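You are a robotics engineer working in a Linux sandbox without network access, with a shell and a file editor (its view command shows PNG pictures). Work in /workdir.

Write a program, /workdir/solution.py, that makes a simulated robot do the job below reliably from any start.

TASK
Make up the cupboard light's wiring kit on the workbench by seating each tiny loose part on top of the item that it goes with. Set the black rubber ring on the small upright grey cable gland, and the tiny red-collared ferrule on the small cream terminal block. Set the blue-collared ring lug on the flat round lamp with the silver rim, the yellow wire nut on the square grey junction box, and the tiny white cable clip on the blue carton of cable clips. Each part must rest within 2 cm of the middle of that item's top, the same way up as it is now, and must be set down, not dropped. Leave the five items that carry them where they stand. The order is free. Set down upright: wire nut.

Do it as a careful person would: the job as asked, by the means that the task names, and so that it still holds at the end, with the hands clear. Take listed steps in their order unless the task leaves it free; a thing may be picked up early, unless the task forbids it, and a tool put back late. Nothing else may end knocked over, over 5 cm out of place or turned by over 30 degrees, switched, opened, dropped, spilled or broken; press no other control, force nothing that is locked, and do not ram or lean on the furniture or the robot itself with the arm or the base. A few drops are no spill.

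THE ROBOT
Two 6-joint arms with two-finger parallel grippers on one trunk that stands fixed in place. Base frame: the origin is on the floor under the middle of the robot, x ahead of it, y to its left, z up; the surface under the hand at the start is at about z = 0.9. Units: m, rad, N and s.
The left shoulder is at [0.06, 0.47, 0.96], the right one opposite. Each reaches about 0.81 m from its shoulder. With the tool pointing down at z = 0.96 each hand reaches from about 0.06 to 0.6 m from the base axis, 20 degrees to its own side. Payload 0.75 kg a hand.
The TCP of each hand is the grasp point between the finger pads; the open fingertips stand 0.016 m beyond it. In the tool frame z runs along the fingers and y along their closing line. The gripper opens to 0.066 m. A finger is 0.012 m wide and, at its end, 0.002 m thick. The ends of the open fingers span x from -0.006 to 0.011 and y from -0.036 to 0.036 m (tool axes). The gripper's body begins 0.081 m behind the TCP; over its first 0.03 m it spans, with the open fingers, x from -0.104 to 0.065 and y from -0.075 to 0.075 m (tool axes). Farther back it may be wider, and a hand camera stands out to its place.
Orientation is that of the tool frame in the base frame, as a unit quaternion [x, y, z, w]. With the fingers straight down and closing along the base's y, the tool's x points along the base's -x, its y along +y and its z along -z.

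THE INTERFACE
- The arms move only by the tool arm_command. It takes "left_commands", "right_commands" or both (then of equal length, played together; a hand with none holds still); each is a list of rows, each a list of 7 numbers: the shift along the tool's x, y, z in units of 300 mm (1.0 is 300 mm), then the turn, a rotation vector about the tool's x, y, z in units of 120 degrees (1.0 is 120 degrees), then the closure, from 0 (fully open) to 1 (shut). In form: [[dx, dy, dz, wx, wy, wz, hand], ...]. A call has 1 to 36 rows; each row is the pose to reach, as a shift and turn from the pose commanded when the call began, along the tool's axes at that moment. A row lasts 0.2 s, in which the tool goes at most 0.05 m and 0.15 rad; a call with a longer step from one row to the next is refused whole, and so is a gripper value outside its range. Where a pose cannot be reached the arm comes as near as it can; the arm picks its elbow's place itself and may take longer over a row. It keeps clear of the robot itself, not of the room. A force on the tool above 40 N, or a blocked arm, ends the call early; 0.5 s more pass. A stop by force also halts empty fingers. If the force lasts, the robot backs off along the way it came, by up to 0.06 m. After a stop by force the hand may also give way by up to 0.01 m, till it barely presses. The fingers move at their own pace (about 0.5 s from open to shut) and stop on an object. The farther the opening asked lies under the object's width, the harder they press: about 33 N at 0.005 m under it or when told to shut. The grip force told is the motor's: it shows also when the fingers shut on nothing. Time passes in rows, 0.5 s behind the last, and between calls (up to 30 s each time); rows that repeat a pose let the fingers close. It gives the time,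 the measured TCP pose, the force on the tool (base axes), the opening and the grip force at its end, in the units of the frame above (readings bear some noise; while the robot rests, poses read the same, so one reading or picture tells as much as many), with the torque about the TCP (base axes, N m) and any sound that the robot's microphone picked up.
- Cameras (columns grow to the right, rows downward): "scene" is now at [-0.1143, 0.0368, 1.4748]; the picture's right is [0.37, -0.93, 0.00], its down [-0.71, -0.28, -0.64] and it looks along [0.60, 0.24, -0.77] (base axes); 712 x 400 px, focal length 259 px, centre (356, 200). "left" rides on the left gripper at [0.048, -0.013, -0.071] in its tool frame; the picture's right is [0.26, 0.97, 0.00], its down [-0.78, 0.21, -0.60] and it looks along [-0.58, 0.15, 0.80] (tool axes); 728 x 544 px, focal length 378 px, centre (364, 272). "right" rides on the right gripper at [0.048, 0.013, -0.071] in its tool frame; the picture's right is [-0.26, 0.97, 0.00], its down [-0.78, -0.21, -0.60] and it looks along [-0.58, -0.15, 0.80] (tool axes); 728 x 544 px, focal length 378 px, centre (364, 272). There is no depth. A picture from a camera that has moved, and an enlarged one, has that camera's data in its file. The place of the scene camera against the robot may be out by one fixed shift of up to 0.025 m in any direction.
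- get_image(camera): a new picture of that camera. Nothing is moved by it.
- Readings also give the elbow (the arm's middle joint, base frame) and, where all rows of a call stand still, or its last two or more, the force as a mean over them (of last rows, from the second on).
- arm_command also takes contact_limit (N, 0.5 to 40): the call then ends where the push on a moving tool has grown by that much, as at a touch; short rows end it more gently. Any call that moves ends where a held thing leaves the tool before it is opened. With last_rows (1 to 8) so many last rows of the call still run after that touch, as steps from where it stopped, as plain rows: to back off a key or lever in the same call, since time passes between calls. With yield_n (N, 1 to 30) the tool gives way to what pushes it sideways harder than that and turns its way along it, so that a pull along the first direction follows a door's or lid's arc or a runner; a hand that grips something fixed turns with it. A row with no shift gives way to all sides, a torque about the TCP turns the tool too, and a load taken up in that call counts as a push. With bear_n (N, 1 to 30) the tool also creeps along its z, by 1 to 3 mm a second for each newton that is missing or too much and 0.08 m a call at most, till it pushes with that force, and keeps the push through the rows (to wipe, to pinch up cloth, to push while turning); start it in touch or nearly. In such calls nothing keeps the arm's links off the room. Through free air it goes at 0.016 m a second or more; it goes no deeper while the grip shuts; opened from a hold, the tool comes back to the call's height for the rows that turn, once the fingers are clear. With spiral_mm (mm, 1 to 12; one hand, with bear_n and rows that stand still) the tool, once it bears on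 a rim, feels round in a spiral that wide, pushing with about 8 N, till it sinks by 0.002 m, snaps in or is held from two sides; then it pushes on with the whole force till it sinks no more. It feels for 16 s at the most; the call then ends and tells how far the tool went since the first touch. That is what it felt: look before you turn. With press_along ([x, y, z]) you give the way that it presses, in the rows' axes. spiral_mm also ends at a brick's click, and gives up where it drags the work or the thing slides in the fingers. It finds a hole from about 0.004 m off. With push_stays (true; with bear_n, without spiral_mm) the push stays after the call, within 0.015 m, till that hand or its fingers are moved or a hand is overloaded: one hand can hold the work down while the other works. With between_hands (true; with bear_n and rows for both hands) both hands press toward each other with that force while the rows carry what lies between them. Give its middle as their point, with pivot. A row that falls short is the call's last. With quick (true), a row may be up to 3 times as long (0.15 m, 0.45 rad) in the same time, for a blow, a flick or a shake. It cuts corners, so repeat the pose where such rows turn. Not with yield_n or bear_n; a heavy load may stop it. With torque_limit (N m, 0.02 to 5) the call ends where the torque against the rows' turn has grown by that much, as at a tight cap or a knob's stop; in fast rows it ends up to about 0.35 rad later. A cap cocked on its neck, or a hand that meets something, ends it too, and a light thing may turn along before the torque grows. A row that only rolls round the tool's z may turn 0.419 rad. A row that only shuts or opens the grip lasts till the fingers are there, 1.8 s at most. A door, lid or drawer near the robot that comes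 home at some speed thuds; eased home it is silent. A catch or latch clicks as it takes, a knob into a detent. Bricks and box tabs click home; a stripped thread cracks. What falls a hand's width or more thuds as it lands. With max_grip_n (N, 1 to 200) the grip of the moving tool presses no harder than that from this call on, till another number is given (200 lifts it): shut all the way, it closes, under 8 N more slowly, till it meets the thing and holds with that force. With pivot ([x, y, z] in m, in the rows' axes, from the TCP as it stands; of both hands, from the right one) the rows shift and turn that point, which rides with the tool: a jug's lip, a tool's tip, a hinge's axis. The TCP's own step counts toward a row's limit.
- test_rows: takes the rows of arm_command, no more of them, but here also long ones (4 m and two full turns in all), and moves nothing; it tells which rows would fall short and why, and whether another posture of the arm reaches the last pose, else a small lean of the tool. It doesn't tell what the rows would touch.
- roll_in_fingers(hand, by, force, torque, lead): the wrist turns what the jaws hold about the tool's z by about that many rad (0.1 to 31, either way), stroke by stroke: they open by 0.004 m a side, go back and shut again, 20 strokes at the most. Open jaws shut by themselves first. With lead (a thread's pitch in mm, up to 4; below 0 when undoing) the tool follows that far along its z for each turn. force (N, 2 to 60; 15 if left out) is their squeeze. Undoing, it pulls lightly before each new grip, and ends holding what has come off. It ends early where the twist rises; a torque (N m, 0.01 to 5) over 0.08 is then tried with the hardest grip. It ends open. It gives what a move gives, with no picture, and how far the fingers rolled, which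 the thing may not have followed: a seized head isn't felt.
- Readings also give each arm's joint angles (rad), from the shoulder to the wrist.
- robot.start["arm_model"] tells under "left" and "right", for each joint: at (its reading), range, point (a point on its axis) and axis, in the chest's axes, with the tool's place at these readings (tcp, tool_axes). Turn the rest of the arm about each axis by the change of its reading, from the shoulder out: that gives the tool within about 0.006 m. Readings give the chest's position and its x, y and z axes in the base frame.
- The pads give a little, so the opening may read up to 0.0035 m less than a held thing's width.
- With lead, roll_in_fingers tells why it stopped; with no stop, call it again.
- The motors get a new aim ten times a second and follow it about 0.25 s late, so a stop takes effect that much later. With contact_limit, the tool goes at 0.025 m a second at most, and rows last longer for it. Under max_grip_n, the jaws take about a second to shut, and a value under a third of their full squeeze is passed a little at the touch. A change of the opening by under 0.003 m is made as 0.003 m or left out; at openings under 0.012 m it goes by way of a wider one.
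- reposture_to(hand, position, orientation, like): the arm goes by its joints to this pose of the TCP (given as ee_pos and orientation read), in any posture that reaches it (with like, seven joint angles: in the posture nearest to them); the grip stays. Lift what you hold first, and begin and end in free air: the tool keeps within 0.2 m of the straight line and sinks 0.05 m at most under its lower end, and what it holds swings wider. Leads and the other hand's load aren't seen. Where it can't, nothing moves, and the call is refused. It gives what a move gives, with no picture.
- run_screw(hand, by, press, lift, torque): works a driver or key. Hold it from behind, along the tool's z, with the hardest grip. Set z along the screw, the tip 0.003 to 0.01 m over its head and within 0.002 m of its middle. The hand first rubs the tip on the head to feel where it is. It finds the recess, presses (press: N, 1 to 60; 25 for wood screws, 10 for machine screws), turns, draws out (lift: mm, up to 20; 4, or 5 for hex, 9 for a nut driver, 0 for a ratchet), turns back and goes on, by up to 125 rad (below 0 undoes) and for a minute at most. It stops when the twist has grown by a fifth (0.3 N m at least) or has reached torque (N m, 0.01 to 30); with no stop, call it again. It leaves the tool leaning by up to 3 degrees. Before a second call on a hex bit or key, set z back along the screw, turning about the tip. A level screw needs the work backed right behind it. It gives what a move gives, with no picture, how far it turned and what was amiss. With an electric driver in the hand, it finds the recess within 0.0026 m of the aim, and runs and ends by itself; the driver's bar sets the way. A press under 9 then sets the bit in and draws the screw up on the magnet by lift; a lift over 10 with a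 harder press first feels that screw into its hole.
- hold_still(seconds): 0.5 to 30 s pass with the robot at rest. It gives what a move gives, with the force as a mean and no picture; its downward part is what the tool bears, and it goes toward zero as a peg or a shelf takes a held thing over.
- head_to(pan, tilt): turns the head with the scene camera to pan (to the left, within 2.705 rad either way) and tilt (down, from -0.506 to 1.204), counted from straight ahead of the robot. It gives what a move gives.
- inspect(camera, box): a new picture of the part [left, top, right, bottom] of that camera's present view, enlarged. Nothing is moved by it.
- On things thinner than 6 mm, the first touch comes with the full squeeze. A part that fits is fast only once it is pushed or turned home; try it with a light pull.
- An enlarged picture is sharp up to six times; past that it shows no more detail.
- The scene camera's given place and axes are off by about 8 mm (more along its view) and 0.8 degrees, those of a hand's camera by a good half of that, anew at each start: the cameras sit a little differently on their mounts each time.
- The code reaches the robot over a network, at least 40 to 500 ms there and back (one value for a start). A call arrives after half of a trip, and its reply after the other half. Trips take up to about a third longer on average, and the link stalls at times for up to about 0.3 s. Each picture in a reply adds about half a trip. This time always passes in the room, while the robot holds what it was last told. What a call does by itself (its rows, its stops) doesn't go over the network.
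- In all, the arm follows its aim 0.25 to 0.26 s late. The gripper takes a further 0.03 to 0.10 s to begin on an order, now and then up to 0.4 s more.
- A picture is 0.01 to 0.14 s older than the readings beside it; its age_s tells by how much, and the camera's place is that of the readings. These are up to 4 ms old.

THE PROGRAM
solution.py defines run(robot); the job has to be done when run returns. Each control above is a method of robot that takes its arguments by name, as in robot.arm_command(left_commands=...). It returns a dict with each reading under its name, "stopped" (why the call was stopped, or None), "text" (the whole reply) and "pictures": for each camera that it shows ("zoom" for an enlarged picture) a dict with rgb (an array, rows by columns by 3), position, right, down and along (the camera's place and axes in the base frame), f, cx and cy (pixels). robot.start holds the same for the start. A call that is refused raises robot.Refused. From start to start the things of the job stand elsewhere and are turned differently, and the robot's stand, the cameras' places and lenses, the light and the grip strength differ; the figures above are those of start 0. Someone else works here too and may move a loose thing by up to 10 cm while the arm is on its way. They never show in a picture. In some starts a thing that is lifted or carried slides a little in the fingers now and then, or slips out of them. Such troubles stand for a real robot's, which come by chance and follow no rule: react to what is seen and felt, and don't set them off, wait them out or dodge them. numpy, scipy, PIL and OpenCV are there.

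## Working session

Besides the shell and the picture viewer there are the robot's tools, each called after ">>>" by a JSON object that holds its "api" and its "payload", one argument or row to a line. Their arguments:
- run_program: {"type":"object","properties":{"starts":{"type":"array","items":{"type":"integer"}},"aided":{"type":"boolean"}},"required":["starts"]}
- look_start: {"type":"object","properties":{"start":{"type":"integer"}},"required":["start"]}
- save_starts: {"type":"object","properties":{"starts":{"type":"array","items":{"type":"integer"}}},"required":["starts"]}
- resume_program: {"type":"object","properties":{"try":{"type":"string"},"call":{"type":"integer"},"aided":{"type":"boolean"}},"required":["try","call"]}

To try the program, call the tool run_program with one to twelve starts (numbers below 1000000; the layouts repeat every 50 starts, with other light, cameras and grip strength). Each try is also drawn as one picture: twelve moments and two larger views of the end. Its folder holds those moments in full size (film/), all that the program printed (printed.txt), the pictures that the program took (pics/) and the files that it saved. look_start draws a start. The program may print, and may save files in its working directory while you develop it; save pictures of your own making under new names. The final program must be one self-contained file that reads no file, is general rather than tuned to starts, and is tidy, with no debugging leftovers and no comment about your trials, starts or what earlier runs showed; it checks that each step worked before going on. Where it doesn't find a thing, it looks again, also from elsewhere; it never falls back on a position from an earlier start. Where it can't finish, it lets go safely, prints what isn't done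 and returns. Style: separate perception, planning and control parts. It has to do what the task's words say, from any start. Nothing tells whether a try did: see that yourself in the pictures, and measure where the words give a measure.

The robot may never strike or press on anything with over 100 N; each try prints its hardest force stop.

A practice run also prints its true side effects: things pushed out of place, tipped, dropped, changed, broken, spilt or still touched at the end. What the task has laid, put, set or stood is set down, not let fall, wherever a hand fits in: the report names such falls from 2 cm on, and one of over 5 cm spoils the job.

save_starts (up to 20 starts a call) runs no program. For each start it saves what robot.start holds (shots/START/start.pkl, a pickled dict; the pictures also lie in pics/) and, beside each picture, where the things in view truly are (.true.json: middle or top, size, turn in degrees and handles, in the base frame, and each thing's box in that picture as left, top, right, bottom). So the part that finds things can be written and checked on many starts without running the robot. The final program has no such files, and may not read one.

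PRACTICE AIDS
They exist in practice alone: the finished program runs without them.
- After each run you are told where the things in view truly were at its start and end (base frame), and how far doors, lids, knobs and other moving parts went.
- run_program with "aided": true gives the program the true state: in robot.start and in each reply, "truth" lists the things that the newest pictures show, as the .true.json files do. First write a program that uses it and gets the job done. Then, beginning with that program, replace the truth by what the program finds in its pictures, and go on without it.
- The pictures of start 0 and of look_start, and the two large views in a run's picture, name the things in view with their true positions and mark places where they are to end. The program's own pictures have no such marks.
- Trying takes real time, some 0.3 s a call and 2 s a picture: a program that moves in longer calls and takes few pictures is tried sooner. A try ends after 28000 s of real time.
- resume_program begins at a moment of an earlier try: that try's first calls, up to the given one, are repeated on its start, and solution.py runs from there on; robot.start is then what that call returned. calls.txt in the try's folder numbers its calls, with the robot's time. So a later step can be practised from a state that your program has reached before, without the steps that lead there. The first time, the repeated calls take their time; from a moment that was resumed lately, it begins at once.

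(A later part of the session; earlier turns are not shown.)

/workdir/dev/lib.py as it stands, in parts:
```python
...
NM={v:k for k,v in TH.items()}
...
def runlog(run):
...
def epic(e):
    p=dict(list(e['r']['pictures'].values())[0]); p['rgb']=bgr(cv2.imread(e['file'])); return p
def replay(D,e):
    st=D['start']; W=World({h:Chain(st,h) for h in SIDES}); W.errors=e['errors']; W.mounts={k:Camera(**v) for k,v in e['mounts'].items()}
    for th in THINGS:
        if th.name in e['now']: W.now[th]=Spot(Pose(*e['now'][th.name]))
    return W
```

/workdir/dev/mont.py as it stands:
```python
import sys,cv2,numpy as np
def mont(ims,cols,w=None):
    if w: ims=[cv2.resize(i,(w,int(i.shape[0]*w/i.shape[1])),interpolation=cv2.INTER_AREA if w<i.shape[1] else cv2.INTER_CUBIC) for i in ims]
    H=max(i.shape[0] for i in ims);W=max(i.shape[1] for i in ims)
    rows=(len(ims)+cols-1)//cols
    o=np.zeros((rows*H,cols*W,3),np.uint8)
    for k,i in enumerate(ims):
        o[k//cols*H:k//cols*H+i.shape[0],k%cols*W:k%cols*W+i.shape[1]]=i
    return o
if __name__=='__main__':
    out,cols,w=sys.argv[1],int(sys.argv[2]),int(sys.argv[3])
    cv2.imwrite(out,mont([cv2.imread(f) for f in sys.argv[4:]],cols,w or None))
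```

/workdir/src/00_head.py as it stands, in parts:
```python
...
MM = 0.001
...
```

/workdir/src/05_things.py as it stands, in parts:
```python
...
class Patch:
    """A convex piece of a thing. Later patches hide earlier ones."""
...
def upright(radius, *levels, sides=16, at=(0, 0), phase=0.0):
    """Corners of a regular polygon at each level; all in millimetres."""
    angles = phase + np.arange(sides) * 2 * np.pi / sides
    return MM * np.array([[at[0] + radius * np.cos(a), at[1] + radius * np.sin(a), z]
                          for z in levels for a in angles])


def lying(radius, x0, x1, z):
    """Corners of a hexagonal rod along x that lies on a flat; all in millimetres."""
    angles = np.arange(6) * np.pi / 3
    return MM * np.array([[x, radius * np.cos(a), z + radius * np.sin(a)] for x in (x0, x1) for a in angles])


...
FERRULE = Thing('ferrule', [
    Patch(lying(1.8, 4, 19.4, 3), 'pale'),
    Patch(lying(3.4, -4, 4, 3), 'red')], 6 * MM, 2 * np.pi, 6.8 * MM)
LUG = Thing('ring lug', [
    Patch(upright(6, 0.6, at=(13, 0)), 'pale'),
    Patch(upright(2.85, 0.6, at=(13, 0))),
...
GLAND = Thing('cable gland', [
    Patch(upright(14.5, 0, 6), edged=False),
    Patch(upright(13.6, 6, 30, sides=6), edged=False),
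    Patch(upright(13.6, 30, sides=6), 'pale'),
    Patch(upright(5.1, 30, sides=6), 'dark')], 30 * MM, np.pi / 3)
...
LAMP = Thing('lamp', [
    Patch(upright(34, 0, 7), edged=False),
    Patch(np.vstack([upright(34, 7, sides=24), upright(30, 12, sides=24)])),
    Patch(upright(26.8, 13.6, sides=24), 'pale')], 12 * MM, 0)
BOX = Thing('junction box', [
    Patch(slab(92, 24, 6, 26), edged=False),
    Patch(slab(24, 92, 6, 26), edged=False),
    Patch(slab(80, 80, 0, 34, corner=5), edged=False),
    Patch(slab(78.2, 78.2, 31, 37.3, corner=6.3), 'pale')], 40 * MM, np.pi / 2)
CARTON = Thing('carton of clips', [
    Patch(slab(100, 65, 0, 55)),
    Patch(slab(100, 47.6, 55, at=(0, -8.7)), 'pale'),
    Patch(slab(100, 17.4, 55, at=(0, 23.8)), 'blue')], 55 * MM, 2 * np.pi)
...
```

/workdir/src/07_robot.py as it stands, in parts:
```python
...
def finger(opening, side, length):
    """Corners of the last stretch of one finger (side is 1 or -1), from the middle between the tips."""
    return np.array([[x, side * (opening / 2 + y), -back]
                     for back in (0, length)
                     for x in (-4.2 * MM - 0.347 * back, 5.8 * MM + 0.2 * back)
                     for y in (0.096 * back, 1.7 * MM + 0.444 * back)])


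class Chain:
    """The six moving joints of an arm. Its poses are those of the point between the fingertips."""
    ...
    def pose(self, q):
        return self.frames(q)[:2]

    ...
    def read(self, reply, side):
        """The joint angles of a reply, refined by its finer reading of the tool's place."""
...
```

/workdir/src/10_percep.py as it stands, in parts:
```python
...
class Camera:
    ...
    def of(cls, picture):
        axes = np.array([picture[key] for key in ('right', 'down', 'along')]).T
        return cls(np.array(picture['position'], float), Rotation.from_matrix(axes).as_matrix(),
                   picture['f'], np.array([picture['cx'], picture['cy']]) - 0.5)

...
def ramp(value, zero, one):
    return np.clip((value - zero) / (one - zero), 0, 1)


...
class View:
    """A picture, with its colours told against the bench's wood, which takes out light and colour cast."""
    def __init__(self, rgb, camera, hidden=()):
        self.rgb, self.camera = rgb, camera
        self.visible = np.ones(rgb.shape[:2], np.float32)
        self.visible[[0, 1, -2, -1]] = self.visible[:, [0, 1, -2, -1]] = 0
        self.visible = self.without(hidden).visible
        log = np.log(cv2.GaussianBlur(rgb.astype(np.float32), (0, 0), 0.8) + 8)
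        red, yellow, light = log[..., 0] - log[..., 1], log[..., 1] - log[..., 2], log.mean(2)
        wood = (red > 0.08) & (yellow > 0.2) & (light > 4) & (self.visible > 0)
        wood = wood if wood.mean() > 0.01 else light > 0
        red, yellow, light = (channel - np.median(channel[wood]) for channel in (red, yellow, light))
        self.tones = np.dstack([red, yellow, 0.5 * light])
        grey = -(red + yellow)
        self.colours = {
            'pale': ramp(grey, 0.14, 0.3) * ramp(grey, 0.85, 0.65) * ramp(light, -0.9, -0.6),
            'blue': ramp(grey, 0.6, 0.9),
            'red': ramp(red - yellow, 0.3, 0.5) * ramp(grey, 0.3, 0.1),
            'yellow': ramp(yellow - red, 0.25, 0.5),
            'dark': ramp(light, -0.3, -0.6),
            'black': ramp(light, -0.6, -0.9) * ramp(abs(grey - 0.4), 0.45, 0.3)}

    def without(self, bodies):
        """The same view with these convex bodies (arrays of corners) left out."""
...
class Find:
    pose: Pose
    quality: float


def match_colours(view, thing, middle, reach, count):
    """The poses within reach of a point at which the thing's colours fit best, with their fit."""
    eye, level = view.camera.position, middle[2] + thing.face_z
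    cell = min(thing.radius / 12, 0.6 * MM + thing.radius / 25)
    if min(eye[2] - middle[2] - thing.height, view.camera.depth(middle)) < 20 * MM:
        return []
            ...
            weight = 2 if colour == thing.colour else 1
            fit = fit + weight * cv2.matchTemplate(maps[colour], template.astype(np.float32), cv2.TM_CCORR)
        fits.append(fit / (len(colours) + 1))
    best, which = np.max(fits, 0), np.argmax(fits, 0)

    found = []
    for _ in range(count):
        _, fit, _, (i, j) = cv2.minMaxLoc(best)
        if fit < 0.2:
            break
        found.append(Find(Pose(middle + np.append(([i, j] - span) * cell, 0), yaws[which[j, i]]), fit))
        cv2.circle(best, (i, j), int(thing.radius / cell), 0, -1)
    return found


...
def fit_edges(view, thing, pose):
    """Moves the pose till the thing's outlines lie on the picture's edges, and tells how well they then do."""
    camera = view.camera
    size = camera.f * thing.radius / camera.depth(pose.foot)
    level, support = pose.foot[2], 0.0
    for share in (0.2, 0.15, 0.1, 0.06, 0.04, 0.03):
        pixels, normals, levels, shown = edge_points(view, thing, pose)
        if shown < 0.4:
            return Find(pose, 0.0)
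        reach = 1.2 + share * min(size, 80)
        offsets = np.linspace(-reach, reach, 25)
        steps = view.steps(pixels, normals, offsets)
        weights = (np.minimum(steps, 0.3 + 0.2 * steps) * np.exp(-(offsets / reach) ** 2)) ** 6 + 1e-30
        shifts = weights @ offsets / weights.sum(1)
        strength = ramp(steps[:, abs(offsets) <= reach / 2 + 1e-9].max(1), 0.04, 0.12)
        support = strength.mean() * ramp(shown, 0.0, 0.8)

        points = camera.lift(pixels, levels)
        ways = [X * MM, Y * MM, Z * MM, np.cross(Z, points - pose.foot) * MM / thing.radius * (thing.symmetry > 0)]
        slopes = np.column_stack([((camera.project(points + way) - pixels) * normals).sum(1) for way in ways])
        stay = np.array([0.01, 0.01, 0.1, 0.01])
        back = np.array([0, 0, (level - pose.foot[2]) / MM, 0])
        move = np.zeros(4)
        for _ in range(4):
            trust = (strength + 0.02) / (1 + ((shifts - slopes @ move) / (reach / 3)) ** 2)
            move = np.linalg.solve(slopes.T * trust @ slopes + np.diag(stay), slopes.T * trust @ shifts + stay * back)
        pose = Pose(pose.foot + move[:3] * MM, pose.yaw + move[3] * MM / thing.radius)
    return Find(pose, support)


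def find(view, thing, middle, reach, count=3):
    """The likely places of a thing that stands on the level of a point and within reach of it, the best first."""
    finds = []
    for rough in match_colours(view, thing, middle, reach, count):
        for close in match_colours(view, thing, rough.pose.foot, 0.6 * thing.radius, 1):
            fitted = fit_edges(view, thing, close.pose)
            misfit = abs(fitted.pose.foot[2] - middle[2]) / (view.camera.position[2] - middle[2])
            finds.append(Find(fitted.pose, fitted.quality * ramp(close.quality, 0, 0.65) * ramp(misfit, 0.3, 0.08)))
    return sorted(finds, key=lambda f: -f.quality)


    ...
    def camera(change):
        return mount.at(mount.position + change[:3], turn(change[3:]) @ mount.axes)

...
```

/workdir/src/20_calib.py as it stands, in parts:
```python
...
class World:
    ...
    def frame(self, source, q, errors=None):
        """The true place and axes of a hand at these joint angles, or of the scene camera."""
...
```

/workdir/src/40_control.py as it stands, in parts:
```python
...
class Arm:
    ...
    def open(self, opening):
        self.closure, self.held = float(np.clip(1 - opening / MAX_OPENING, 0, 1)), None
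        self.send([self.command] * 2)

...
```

View /workdir/pics/m.png

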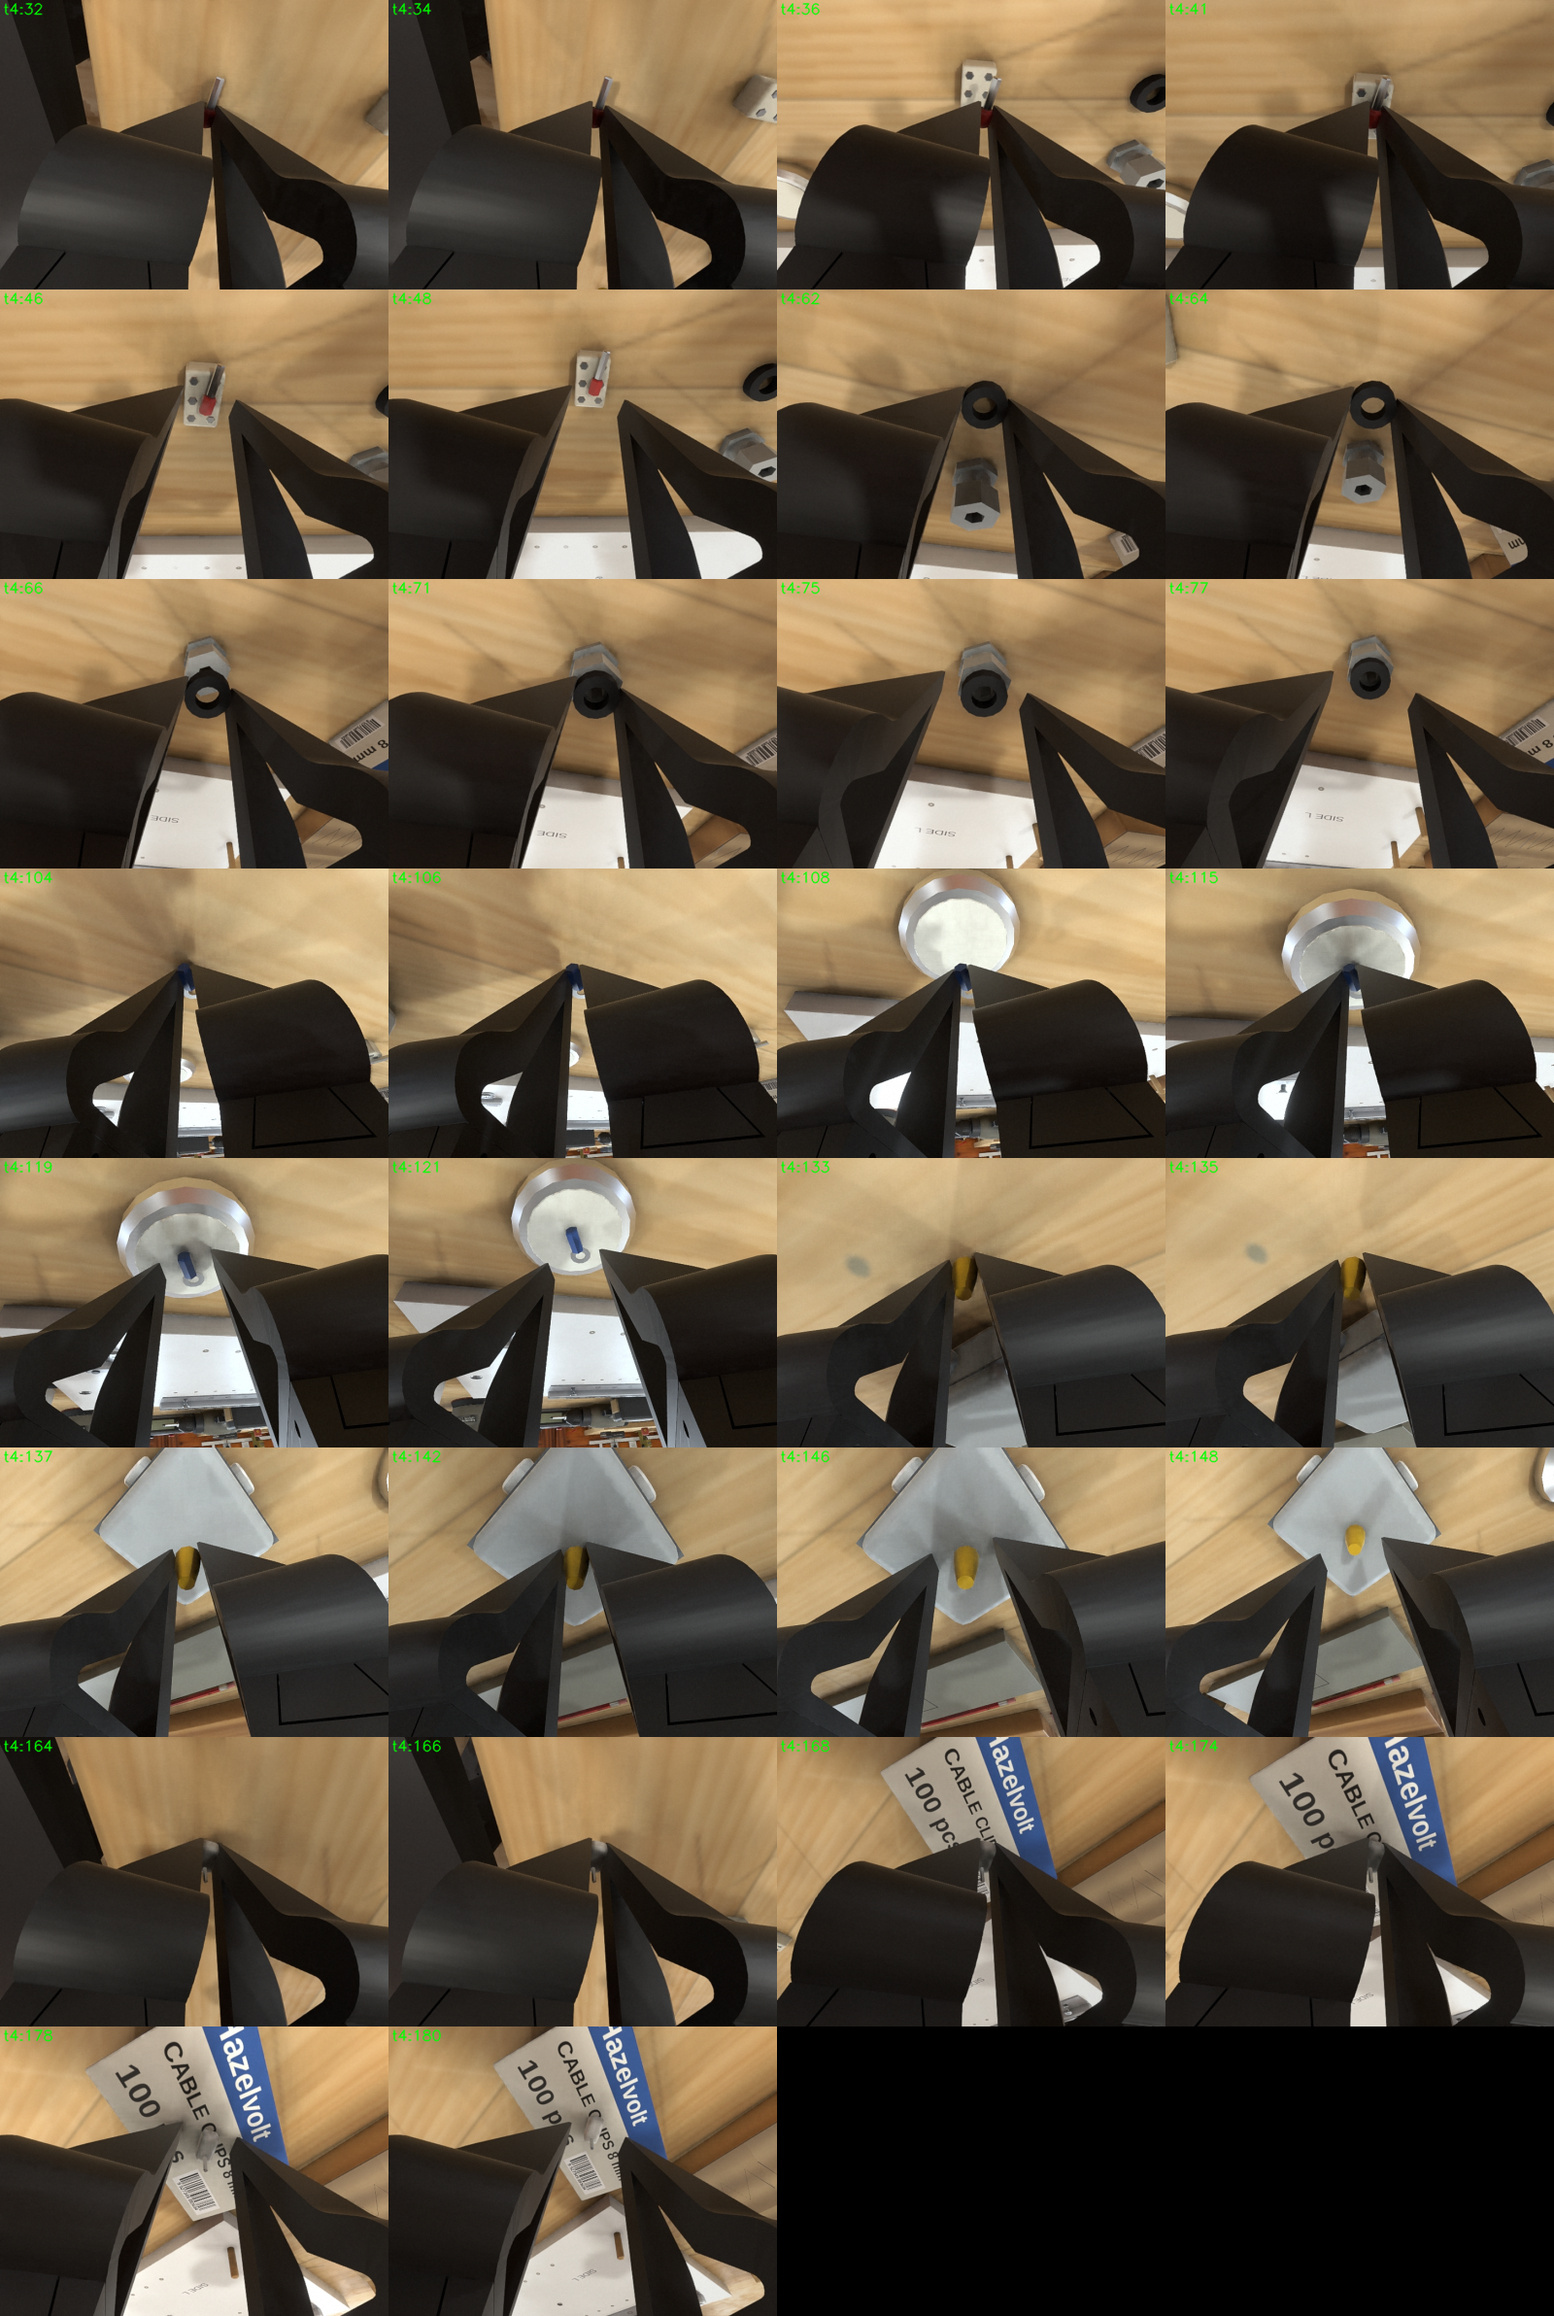

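```bash
cd /workdir/dev; export OMP_NUM_THREADS=1 OPENBLAS_NUM_THREADS=1; cat t4.py t6.py data.py; python - <<'E'
from lib import *
D=runlog('007_start1')
for e in D['log']:
    if e['name']=='follow' and 46<=e['call']<=56:
        ch=Chain(D['start'],e['side'])
        print(e['call'],'z0',ch.pose(e['q0'])[0][2]*1000,'zt',ch.pose(e['qt'])[0][2]*1000,'z',ch.pose(e['q'])[0][2]*1000,e['w'])
    elif e['name']=='arm_command' and 46<=e['call']<=56: print('   ',e['call'],e['r']['left_ee_pos'],e['r']['left_contact_force'],e['r']['left_opening'])
E
```

```text
from t3 import *
ims=[]
for s in STARTS:
    D=pickle.load(open(f'/tmp/prep{s}.pkl','rb')); W,T0=pickle.load(open(f'/tmp/W{s}.pkl','rb'))
    t0=time.time(); o=''; Vs=[View(v['pic']['rgb'],Camera.of(v['pic'])) for v in D['scene'][1:]]
    for th in THINGS:
        F=sorted([(f,V) for V,y in zip(Vs,(0.3,0,-0.3)) for f in find(V,th,np.array([0.41,y,0.9]),(0.2,0.2),4)],key=lambda a:-a[0].quality)
        if not F: o+=' %s NONE'%NM[th]; continue
        f,V=F[0]; Vs=[V.without([f.pose.place(th.points)]) for V in Vs]
        bad=sorted([(f,V) for V,y in zip(Vs,(0.3,0,-0.3)) for f in find(V,th,np.array([0.41,y,0.9]),(0.2,0.2),4)],key=lambda a:-a[0].quality)
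        o+=' %s %.2f/%.2f'%(NM[th],f.quality,bad[0][0].quality if bad else 0)
        if NM[th] in T0 and norm((f.pose.foot-tfoot(T0[NM[th]]))[:2])>0.045: o+='!!'
        if bad and bad[0][0].quality>0.45: ims.append(crop(bad[0][1],th,bad[0][0].pose,S=130,txt='%s %.2f'%(NM[th],bad[0][0].quality),k=2))
        if f.quality<0.8: ims.append(crop(V,th,f.pose,S=130,txt='TRUE %.2f'%f.quality,k=2))
    print(s,o)
cv2.imwrite('../pics/m.png',mont(ims,12))
from lib import *
import time,json
def layout(s):
    st=pickle.load(open(f'/workdir/shots/{s}/start.pkl','rb')); T={}
    for f in glob.glob(f'/workdir/shots/{s}/pics/*.true.json'):
        d=json.load(open(f)); d=d if isinstance(d,list) else d.get('things',d)
        T.update(truth(dict(truth=d)))
    return st,T
if __name__=='__main__':
  for s in range(20):
    st,T=layout(s); W=World({h:Chain(st,h) for h in SIDES}); P=Planner(W)
    for n,t in T.items(): W.now[TH[n]]=Spot(Pose(tfoot(t),np.radians(t['yaw'])))
    o=''; t0=time.time()
    for part,car in CARRIER.items():
        if part in W.now and car in W.now:
            b,c=P.transfer(part,W.pose(part),W.pose(car).foot+car.height*Z,car)
            o+=' | %s '%NM[part]+('%s %.1f l%d e%.1f/%.1f'%(b[0].side[0],c,round(np.degrees(b[0].lean)),b[0].q[2],b[1].q[2]) if b else 'NONE')
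    print(s,'%.0fs'%(time.time()-t0),o)
import pickle,glob,numpy as np,cv2,sys
sys.path.insert(0,'/workdir/dev')
from mont import mont
np.set_printoptions(precision=4,suppress=True,linewidth=200)
SHORT={'grommet':'ring','cable gland':'gland','wire ferrule':'ferrule','three way terminal strip':'block','ring lug':'lug','cupboard downlight':'lamp','wire nut':'nut','surface junction box':'box','six millimetre cable clip':'clip','cable clip box':'carton'}
STARTS=[0,1,2,4,6,7,8,9,10,12]
def load(s,run='006'):
    return pickle.load(open(f'/workdir/runs/{run}_start{s}/log.pkl','rb'))
def pic(e):
    return list(e['r']['pictures'].values())[0]
def truth(r):
    return {SHORT[t['name']]:t for t in r.get('truth',[]) if t['name'] in SHORT}
def bgr(a): return np.ascontiguousarray(a[...,::-1])
    47 [0.4379, 0.1421, 0.9536] [20.3, -17.7, 3.0] 0.0199
47 z0 951.2300382937613 zt 938.5029304072532 z 937.5925154209795 [-1. -1.  1.  1. -1. -1.]
    48 [0.4386, 0.1431, 0.9464] [3.8, -3.8, 12.1] 0.0201
48 z0 937.5925154209795 zt 928.4943519525464 z 930.4005416586926 [-1.  1.  1.  1. -1. -1.]
    49 [0.4391, 0.1428, 0.9463] [10.9, -10.5, 20.4] 0.0201
49 z0 930.4005416586926 zt 924.400481636189 z 930.2539264384864 [-1.  1.  1.  1. -1. -1.]
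    50 [0.4388, 0.143, 0.9467] [-3.0, 1.7, -2.6] 0.0199
    52 [0.4386, 0.1436, 0.9469] [-6.2, 6.9, -4.9] 0.0199
52 z0 930.656547555141 zt 931.4572168961237 z 930.8630694028406 [ 0.  0. -1.  0.  1.  0.]
    53 [0.4387, 0.1433, 0.9474] [-7.2, 5.2, -5.4] 0.0199
53 z0 930.8630694028406 zt 932.4580645469482 z 931.3628742833935 [ 0.  0. -1.  1.  1.  0.]
    54 [0.4392, 0.1429, 0.9464] [17.4, -13.2, 6.9] 0.0199
    55 [0.4392, 0.1431, 0.9467] [4.3, -3.5, 0.3] 0.039
```

```bash
cd /workdir; cp -r src src_v1; python - <<'E'
import re
def sub(f,a,b,n=1):
    s=open(f).read(); assert s.count(a)>=1,(f,a); open(f,'w').write(s.replace(a,b) if n==0 else s.replace(a,b,n))
# ---- things
sub('src/05_things.py',"Patch(lying(1.8, 4, 19.4, 3), 'pale')","Patch(lying(1.8, 4, 19.4, 3), 'metal')")
sub('src/05_things.py',"Patch(upright(6, 0.6, at=(13, 0)), 'pale')","Patch(upright(6, 0.6, at=(13, 0)), 'metal')")
# ---- perception
f='src/10_percep.py'
sub(f,"""            'black': ramp(light, -0.6, -0.9) * ramp(abs(grey - 0.4), 0.45, 0.3)}
""","""            'black': ramp(light, -0.6, -0.9) * ramp(abs(grey - 0.4), 0.45, 0.3)}
        self.colours['metal'] = np.maximum(self.colours['pale'], ramp(light, -0.45, -0.8))
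""")
sub(f,"""    pose: Pose
    quality: float

""","""    pose: Pose
    quality: float          # from 0 to 1, of what is in view
    shown: float = 1.0      # the share that is in view

    @property
    def certainty(self):
        return self.quality * ramp(self.shown, 0, 0.8) ** 2

""")
sub(f,"""        if shown < 0.4:
            return Find(pose, 0.0)
""","""        if shown < 0.3:
            return Find(pose, 0.0, shown)
""")
sub(f,"""        support = strength.mean() * ramp(shown, 0.0, 0.8)
""","")
sub(f,"    level, support = pose.foot[2], 0.0\n","    level = pose.foot[2]\n")
sub(f,"    return Find(pose, support)\n","    return Find(pose, strength.mean(), shown)\n")
sub(f,"""            finds.append(Find(fitted.pose, fitted.quality * ramp(close.quality, 0, 0.65) * ramp(misfit, 0.3, 0.08)))
    return sorted(finds, key=lambda f: -f.quality)
""","""            fitted.quality *= ramp(close.quality / max(fitted.shown, 0.5), 0, 0.65) * ramp(misfit, 0.3, 0.08)
            finds.append(fitted)
    return finds
""")
sub(f,'''"""The likely places of a thing that stands on the level of a point and within reach of it, the best first."""''','''"""The likely places of a thing that stands on the level of a point and within reach of it."""''')
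sub(f,"if fit < 0.2:","if fit < 0.15:")
E
cat > dev/t7.py <<'E'
from lib import *
D=runlog('007_start1'); 
for call,th in ((30,FERRULE),(46,GLAND),(93,LAMP),(122,BOX),(152,CARTON)):
    e=D['pics'][call]; W=replay(D,e); side=e['kw']['camera']; p=epic(e)
    tip,tool=W.frame(side,e['q'])
    fingers=[tip+(finger(e['opening']-MM,s,75*MM)*[1.15,1.03,1]+MM*Z)@tool.T for s in (1,-1)]
    V=View(p['rgb'],W.camera(side,e['q'],Camera.of(p)),fingers)
    print(NM[th],[(round(f.quality,2),round(f.shown,2),(f.pose.foot-W.pose(th).foot)*1000) for f in find(V,th,W.pose(th).foot,0.012,2)])
E
cd dev;  export OMP_NUM_THREADS=1 OPENBLAS_NUM_THREADS=1; python t7.py; python t6.py
```

```text
ferrule [(np.float64(0.8), np.float64(1.0), array([ 3.6905, -1.3928, -3.6306]))]
gland [(np.float64(0.68), np.float64(0.93), array([-0.3125,  0.1496,  0.0867])), (np.float64(0.26), np.float64(0.98), array([-2.1652,  2.3498, -0.2342]))]
lamp [(np.float64(0.35), np.float64(0.73), array([-7.318 , -2.924 ,  3.4847]))]
box [(np.float64(0.95), np.float64(0.6), array([-2.0972,  0.1827, -1.6989]))]
carton [(np.float64(0.48), np.float64(0.6), array([-2.1025, -2.1862, -0.7431]))]
0 1s  | ring l 0.1 l0 e1.5/1.2 | ferrule l 0.1 l0 e1.5/1.5 | clip l 0.0 l0 e1.8/1.8
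1 1s  | ring l 0.0 l0 e1.3/1.2 | lug r 0.3 l18 e1.7/1.0 | nut r 0.0 l0 e1.1/1.4 | clip l 0.0 l0 e2.2/1.7
2 1s  | ring l 0.1 l10 e1.0/1.2 | ferrule l 0.7 l25 e1.5/1.0 | nut r 0.0 l0 e1.8/1.3 | clip l 0.1 l0 e1.1/1.3
3 1s  | ring l 0.0 l0 e1.3/1.3 | ferrule l 0.4 l18 e0.9/1.4 | lug r 0.4 l10 e0.9/1.4 | clip l 0.1 l0 e2.0/1.7
4 1s  | ring l 0.0 l0 e1.5/1.3 | ferrule l 0.1 l0 e1.3/1.0 | lug r 0.1 l10 e1.6/1.0 | clip l 0.0 l0 e1.7/1.6
5 1s  | ring l 0.1 l10 e1.9/1.2 | ferrule l 0.1 l0 e1.4/1.2 | lug r 0.4 l-18 e1.7/1.1 | nut r 0.0 l0 e2.0/1.3 | clip l 0.1 l0 e2.1/1.5
6 1s  | ring l 0.1 l0 e1.9/1.2 | ferrule l 0.3 l18 e1.3/1.1 | lug l 0.4 l18 e1.7/0.9 | nut r 0.2 l18 e1.8/1.1 | clip l 0.0 l0 e2.0/1.3
7 1s  | ring l 0.2 l18 e2.1/1.1 | ferrule r 0.6 l25 e1.3/0.9 | lug r 0.1 l10 e1.7/1.2 | nut r 0.0 l0 e1.9/1.3 | clip l 0.0 l0 e2.0/1.5
8 1s  | ring l 0.2 l18 e1.9/1.1 | ferrule l 0.4 l18 e1.1/0.9 | lug r 0.6 l25 e1.4/1.0
9 2s  | ring l 0.2 l18 e2.0/1.1 | ferrule l 0.3 l18 e1.7/1.1 | lug r 0.3 l18 e1.0/1.1 | nut r 0.0 l0 e1.9/1.4 | clip l 0.0 l0 e1.6/1.7
10 2s  | ring l 0.6 l25 e1.5/0.9 | ferrule NONE | lug r 0.2 l-10 e1.5/1.0 | nut r 0.1 l10 e2.0/1.8 | clip l 0.1 l0 e1.4/1.3
11 2s  | ring l 0.9 l32 e1.9/0.9 | ferrule l 0.5 l25 e1.6/1.0 | lug r 0.1 l0 e1.5/1.1 | nut r 0.0 l0 e1.7/1.0 | clip l 0.1 l0 e1.4/1.4
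12 1s  | ring l 0.1 l10 e1.2/1.1 | ferrule NONE | lug r 0.1 l10 e1.2/1.1 | nut r 0.0 l0 e1.8/1.4 | clip l 0.0 l0 e1.8/1.8
13 2s  | ring l 0.1 l10 e1.6/1.2 | ferrule l 0.5 l18 e1.4/1.0 | lug r 0.1 l10 e1.5/1.0 | nut r 0.1 l10 e1.7/1.3 | clip l 0.2 l10 e1.3/1.3
14 2s  | ring l 0.2 l18 e1.1/1.5 | ferrule l 0.3 l10 e1.5/1.2 | lug r 0.2 l18 e1.7/1.1 | nut r 0.2 l18 e2.1/1.8 | clip l 0.3 l-10 e1.6/1.5
15 2s  | ring l 0.0 l0 e1.6/1.0 | ferrule l 0.8 l25 e1.4/0.9 | lug r 0.5 l18 e0.9/1.1 | nut r 0.2 l18 e1.9/1.5 | clip l 0.1 l0 e1.1/1.6
16 1s  | ring l 0.3 l18 e1.5/1.0 | ferrule r 0.8 l25 e1.7/1.0 | nut r 0.0 l0 e1.0/1.1 | clip l 0.0 l0 e1.6/1.4
17 1s  | ring l 0.0 l0 e1.8/1.1 | lug r 0.3 l10 e1.2/1.1 | nut r 0.0 l0 e1.7/1.5 | clip l 0.0 l0 e1.5/1.7
18 1s  | ring l 0.1 l0 e1.3/0.9 | lug l 0.9 l32 e1.8/0.9 | nut r 0.0 l0 e1.6/1.3 | clip l 0.1 l-10 e1.3/1.4
19 1s  | ring l 0.0 l0 e1.6/1.0 | ferrule l 0.1 l0 e1.6/1.4 | lug r 0.3 l18 e1.8/0.9 | clip l 0.4 l-18 e1.8/1.8
```

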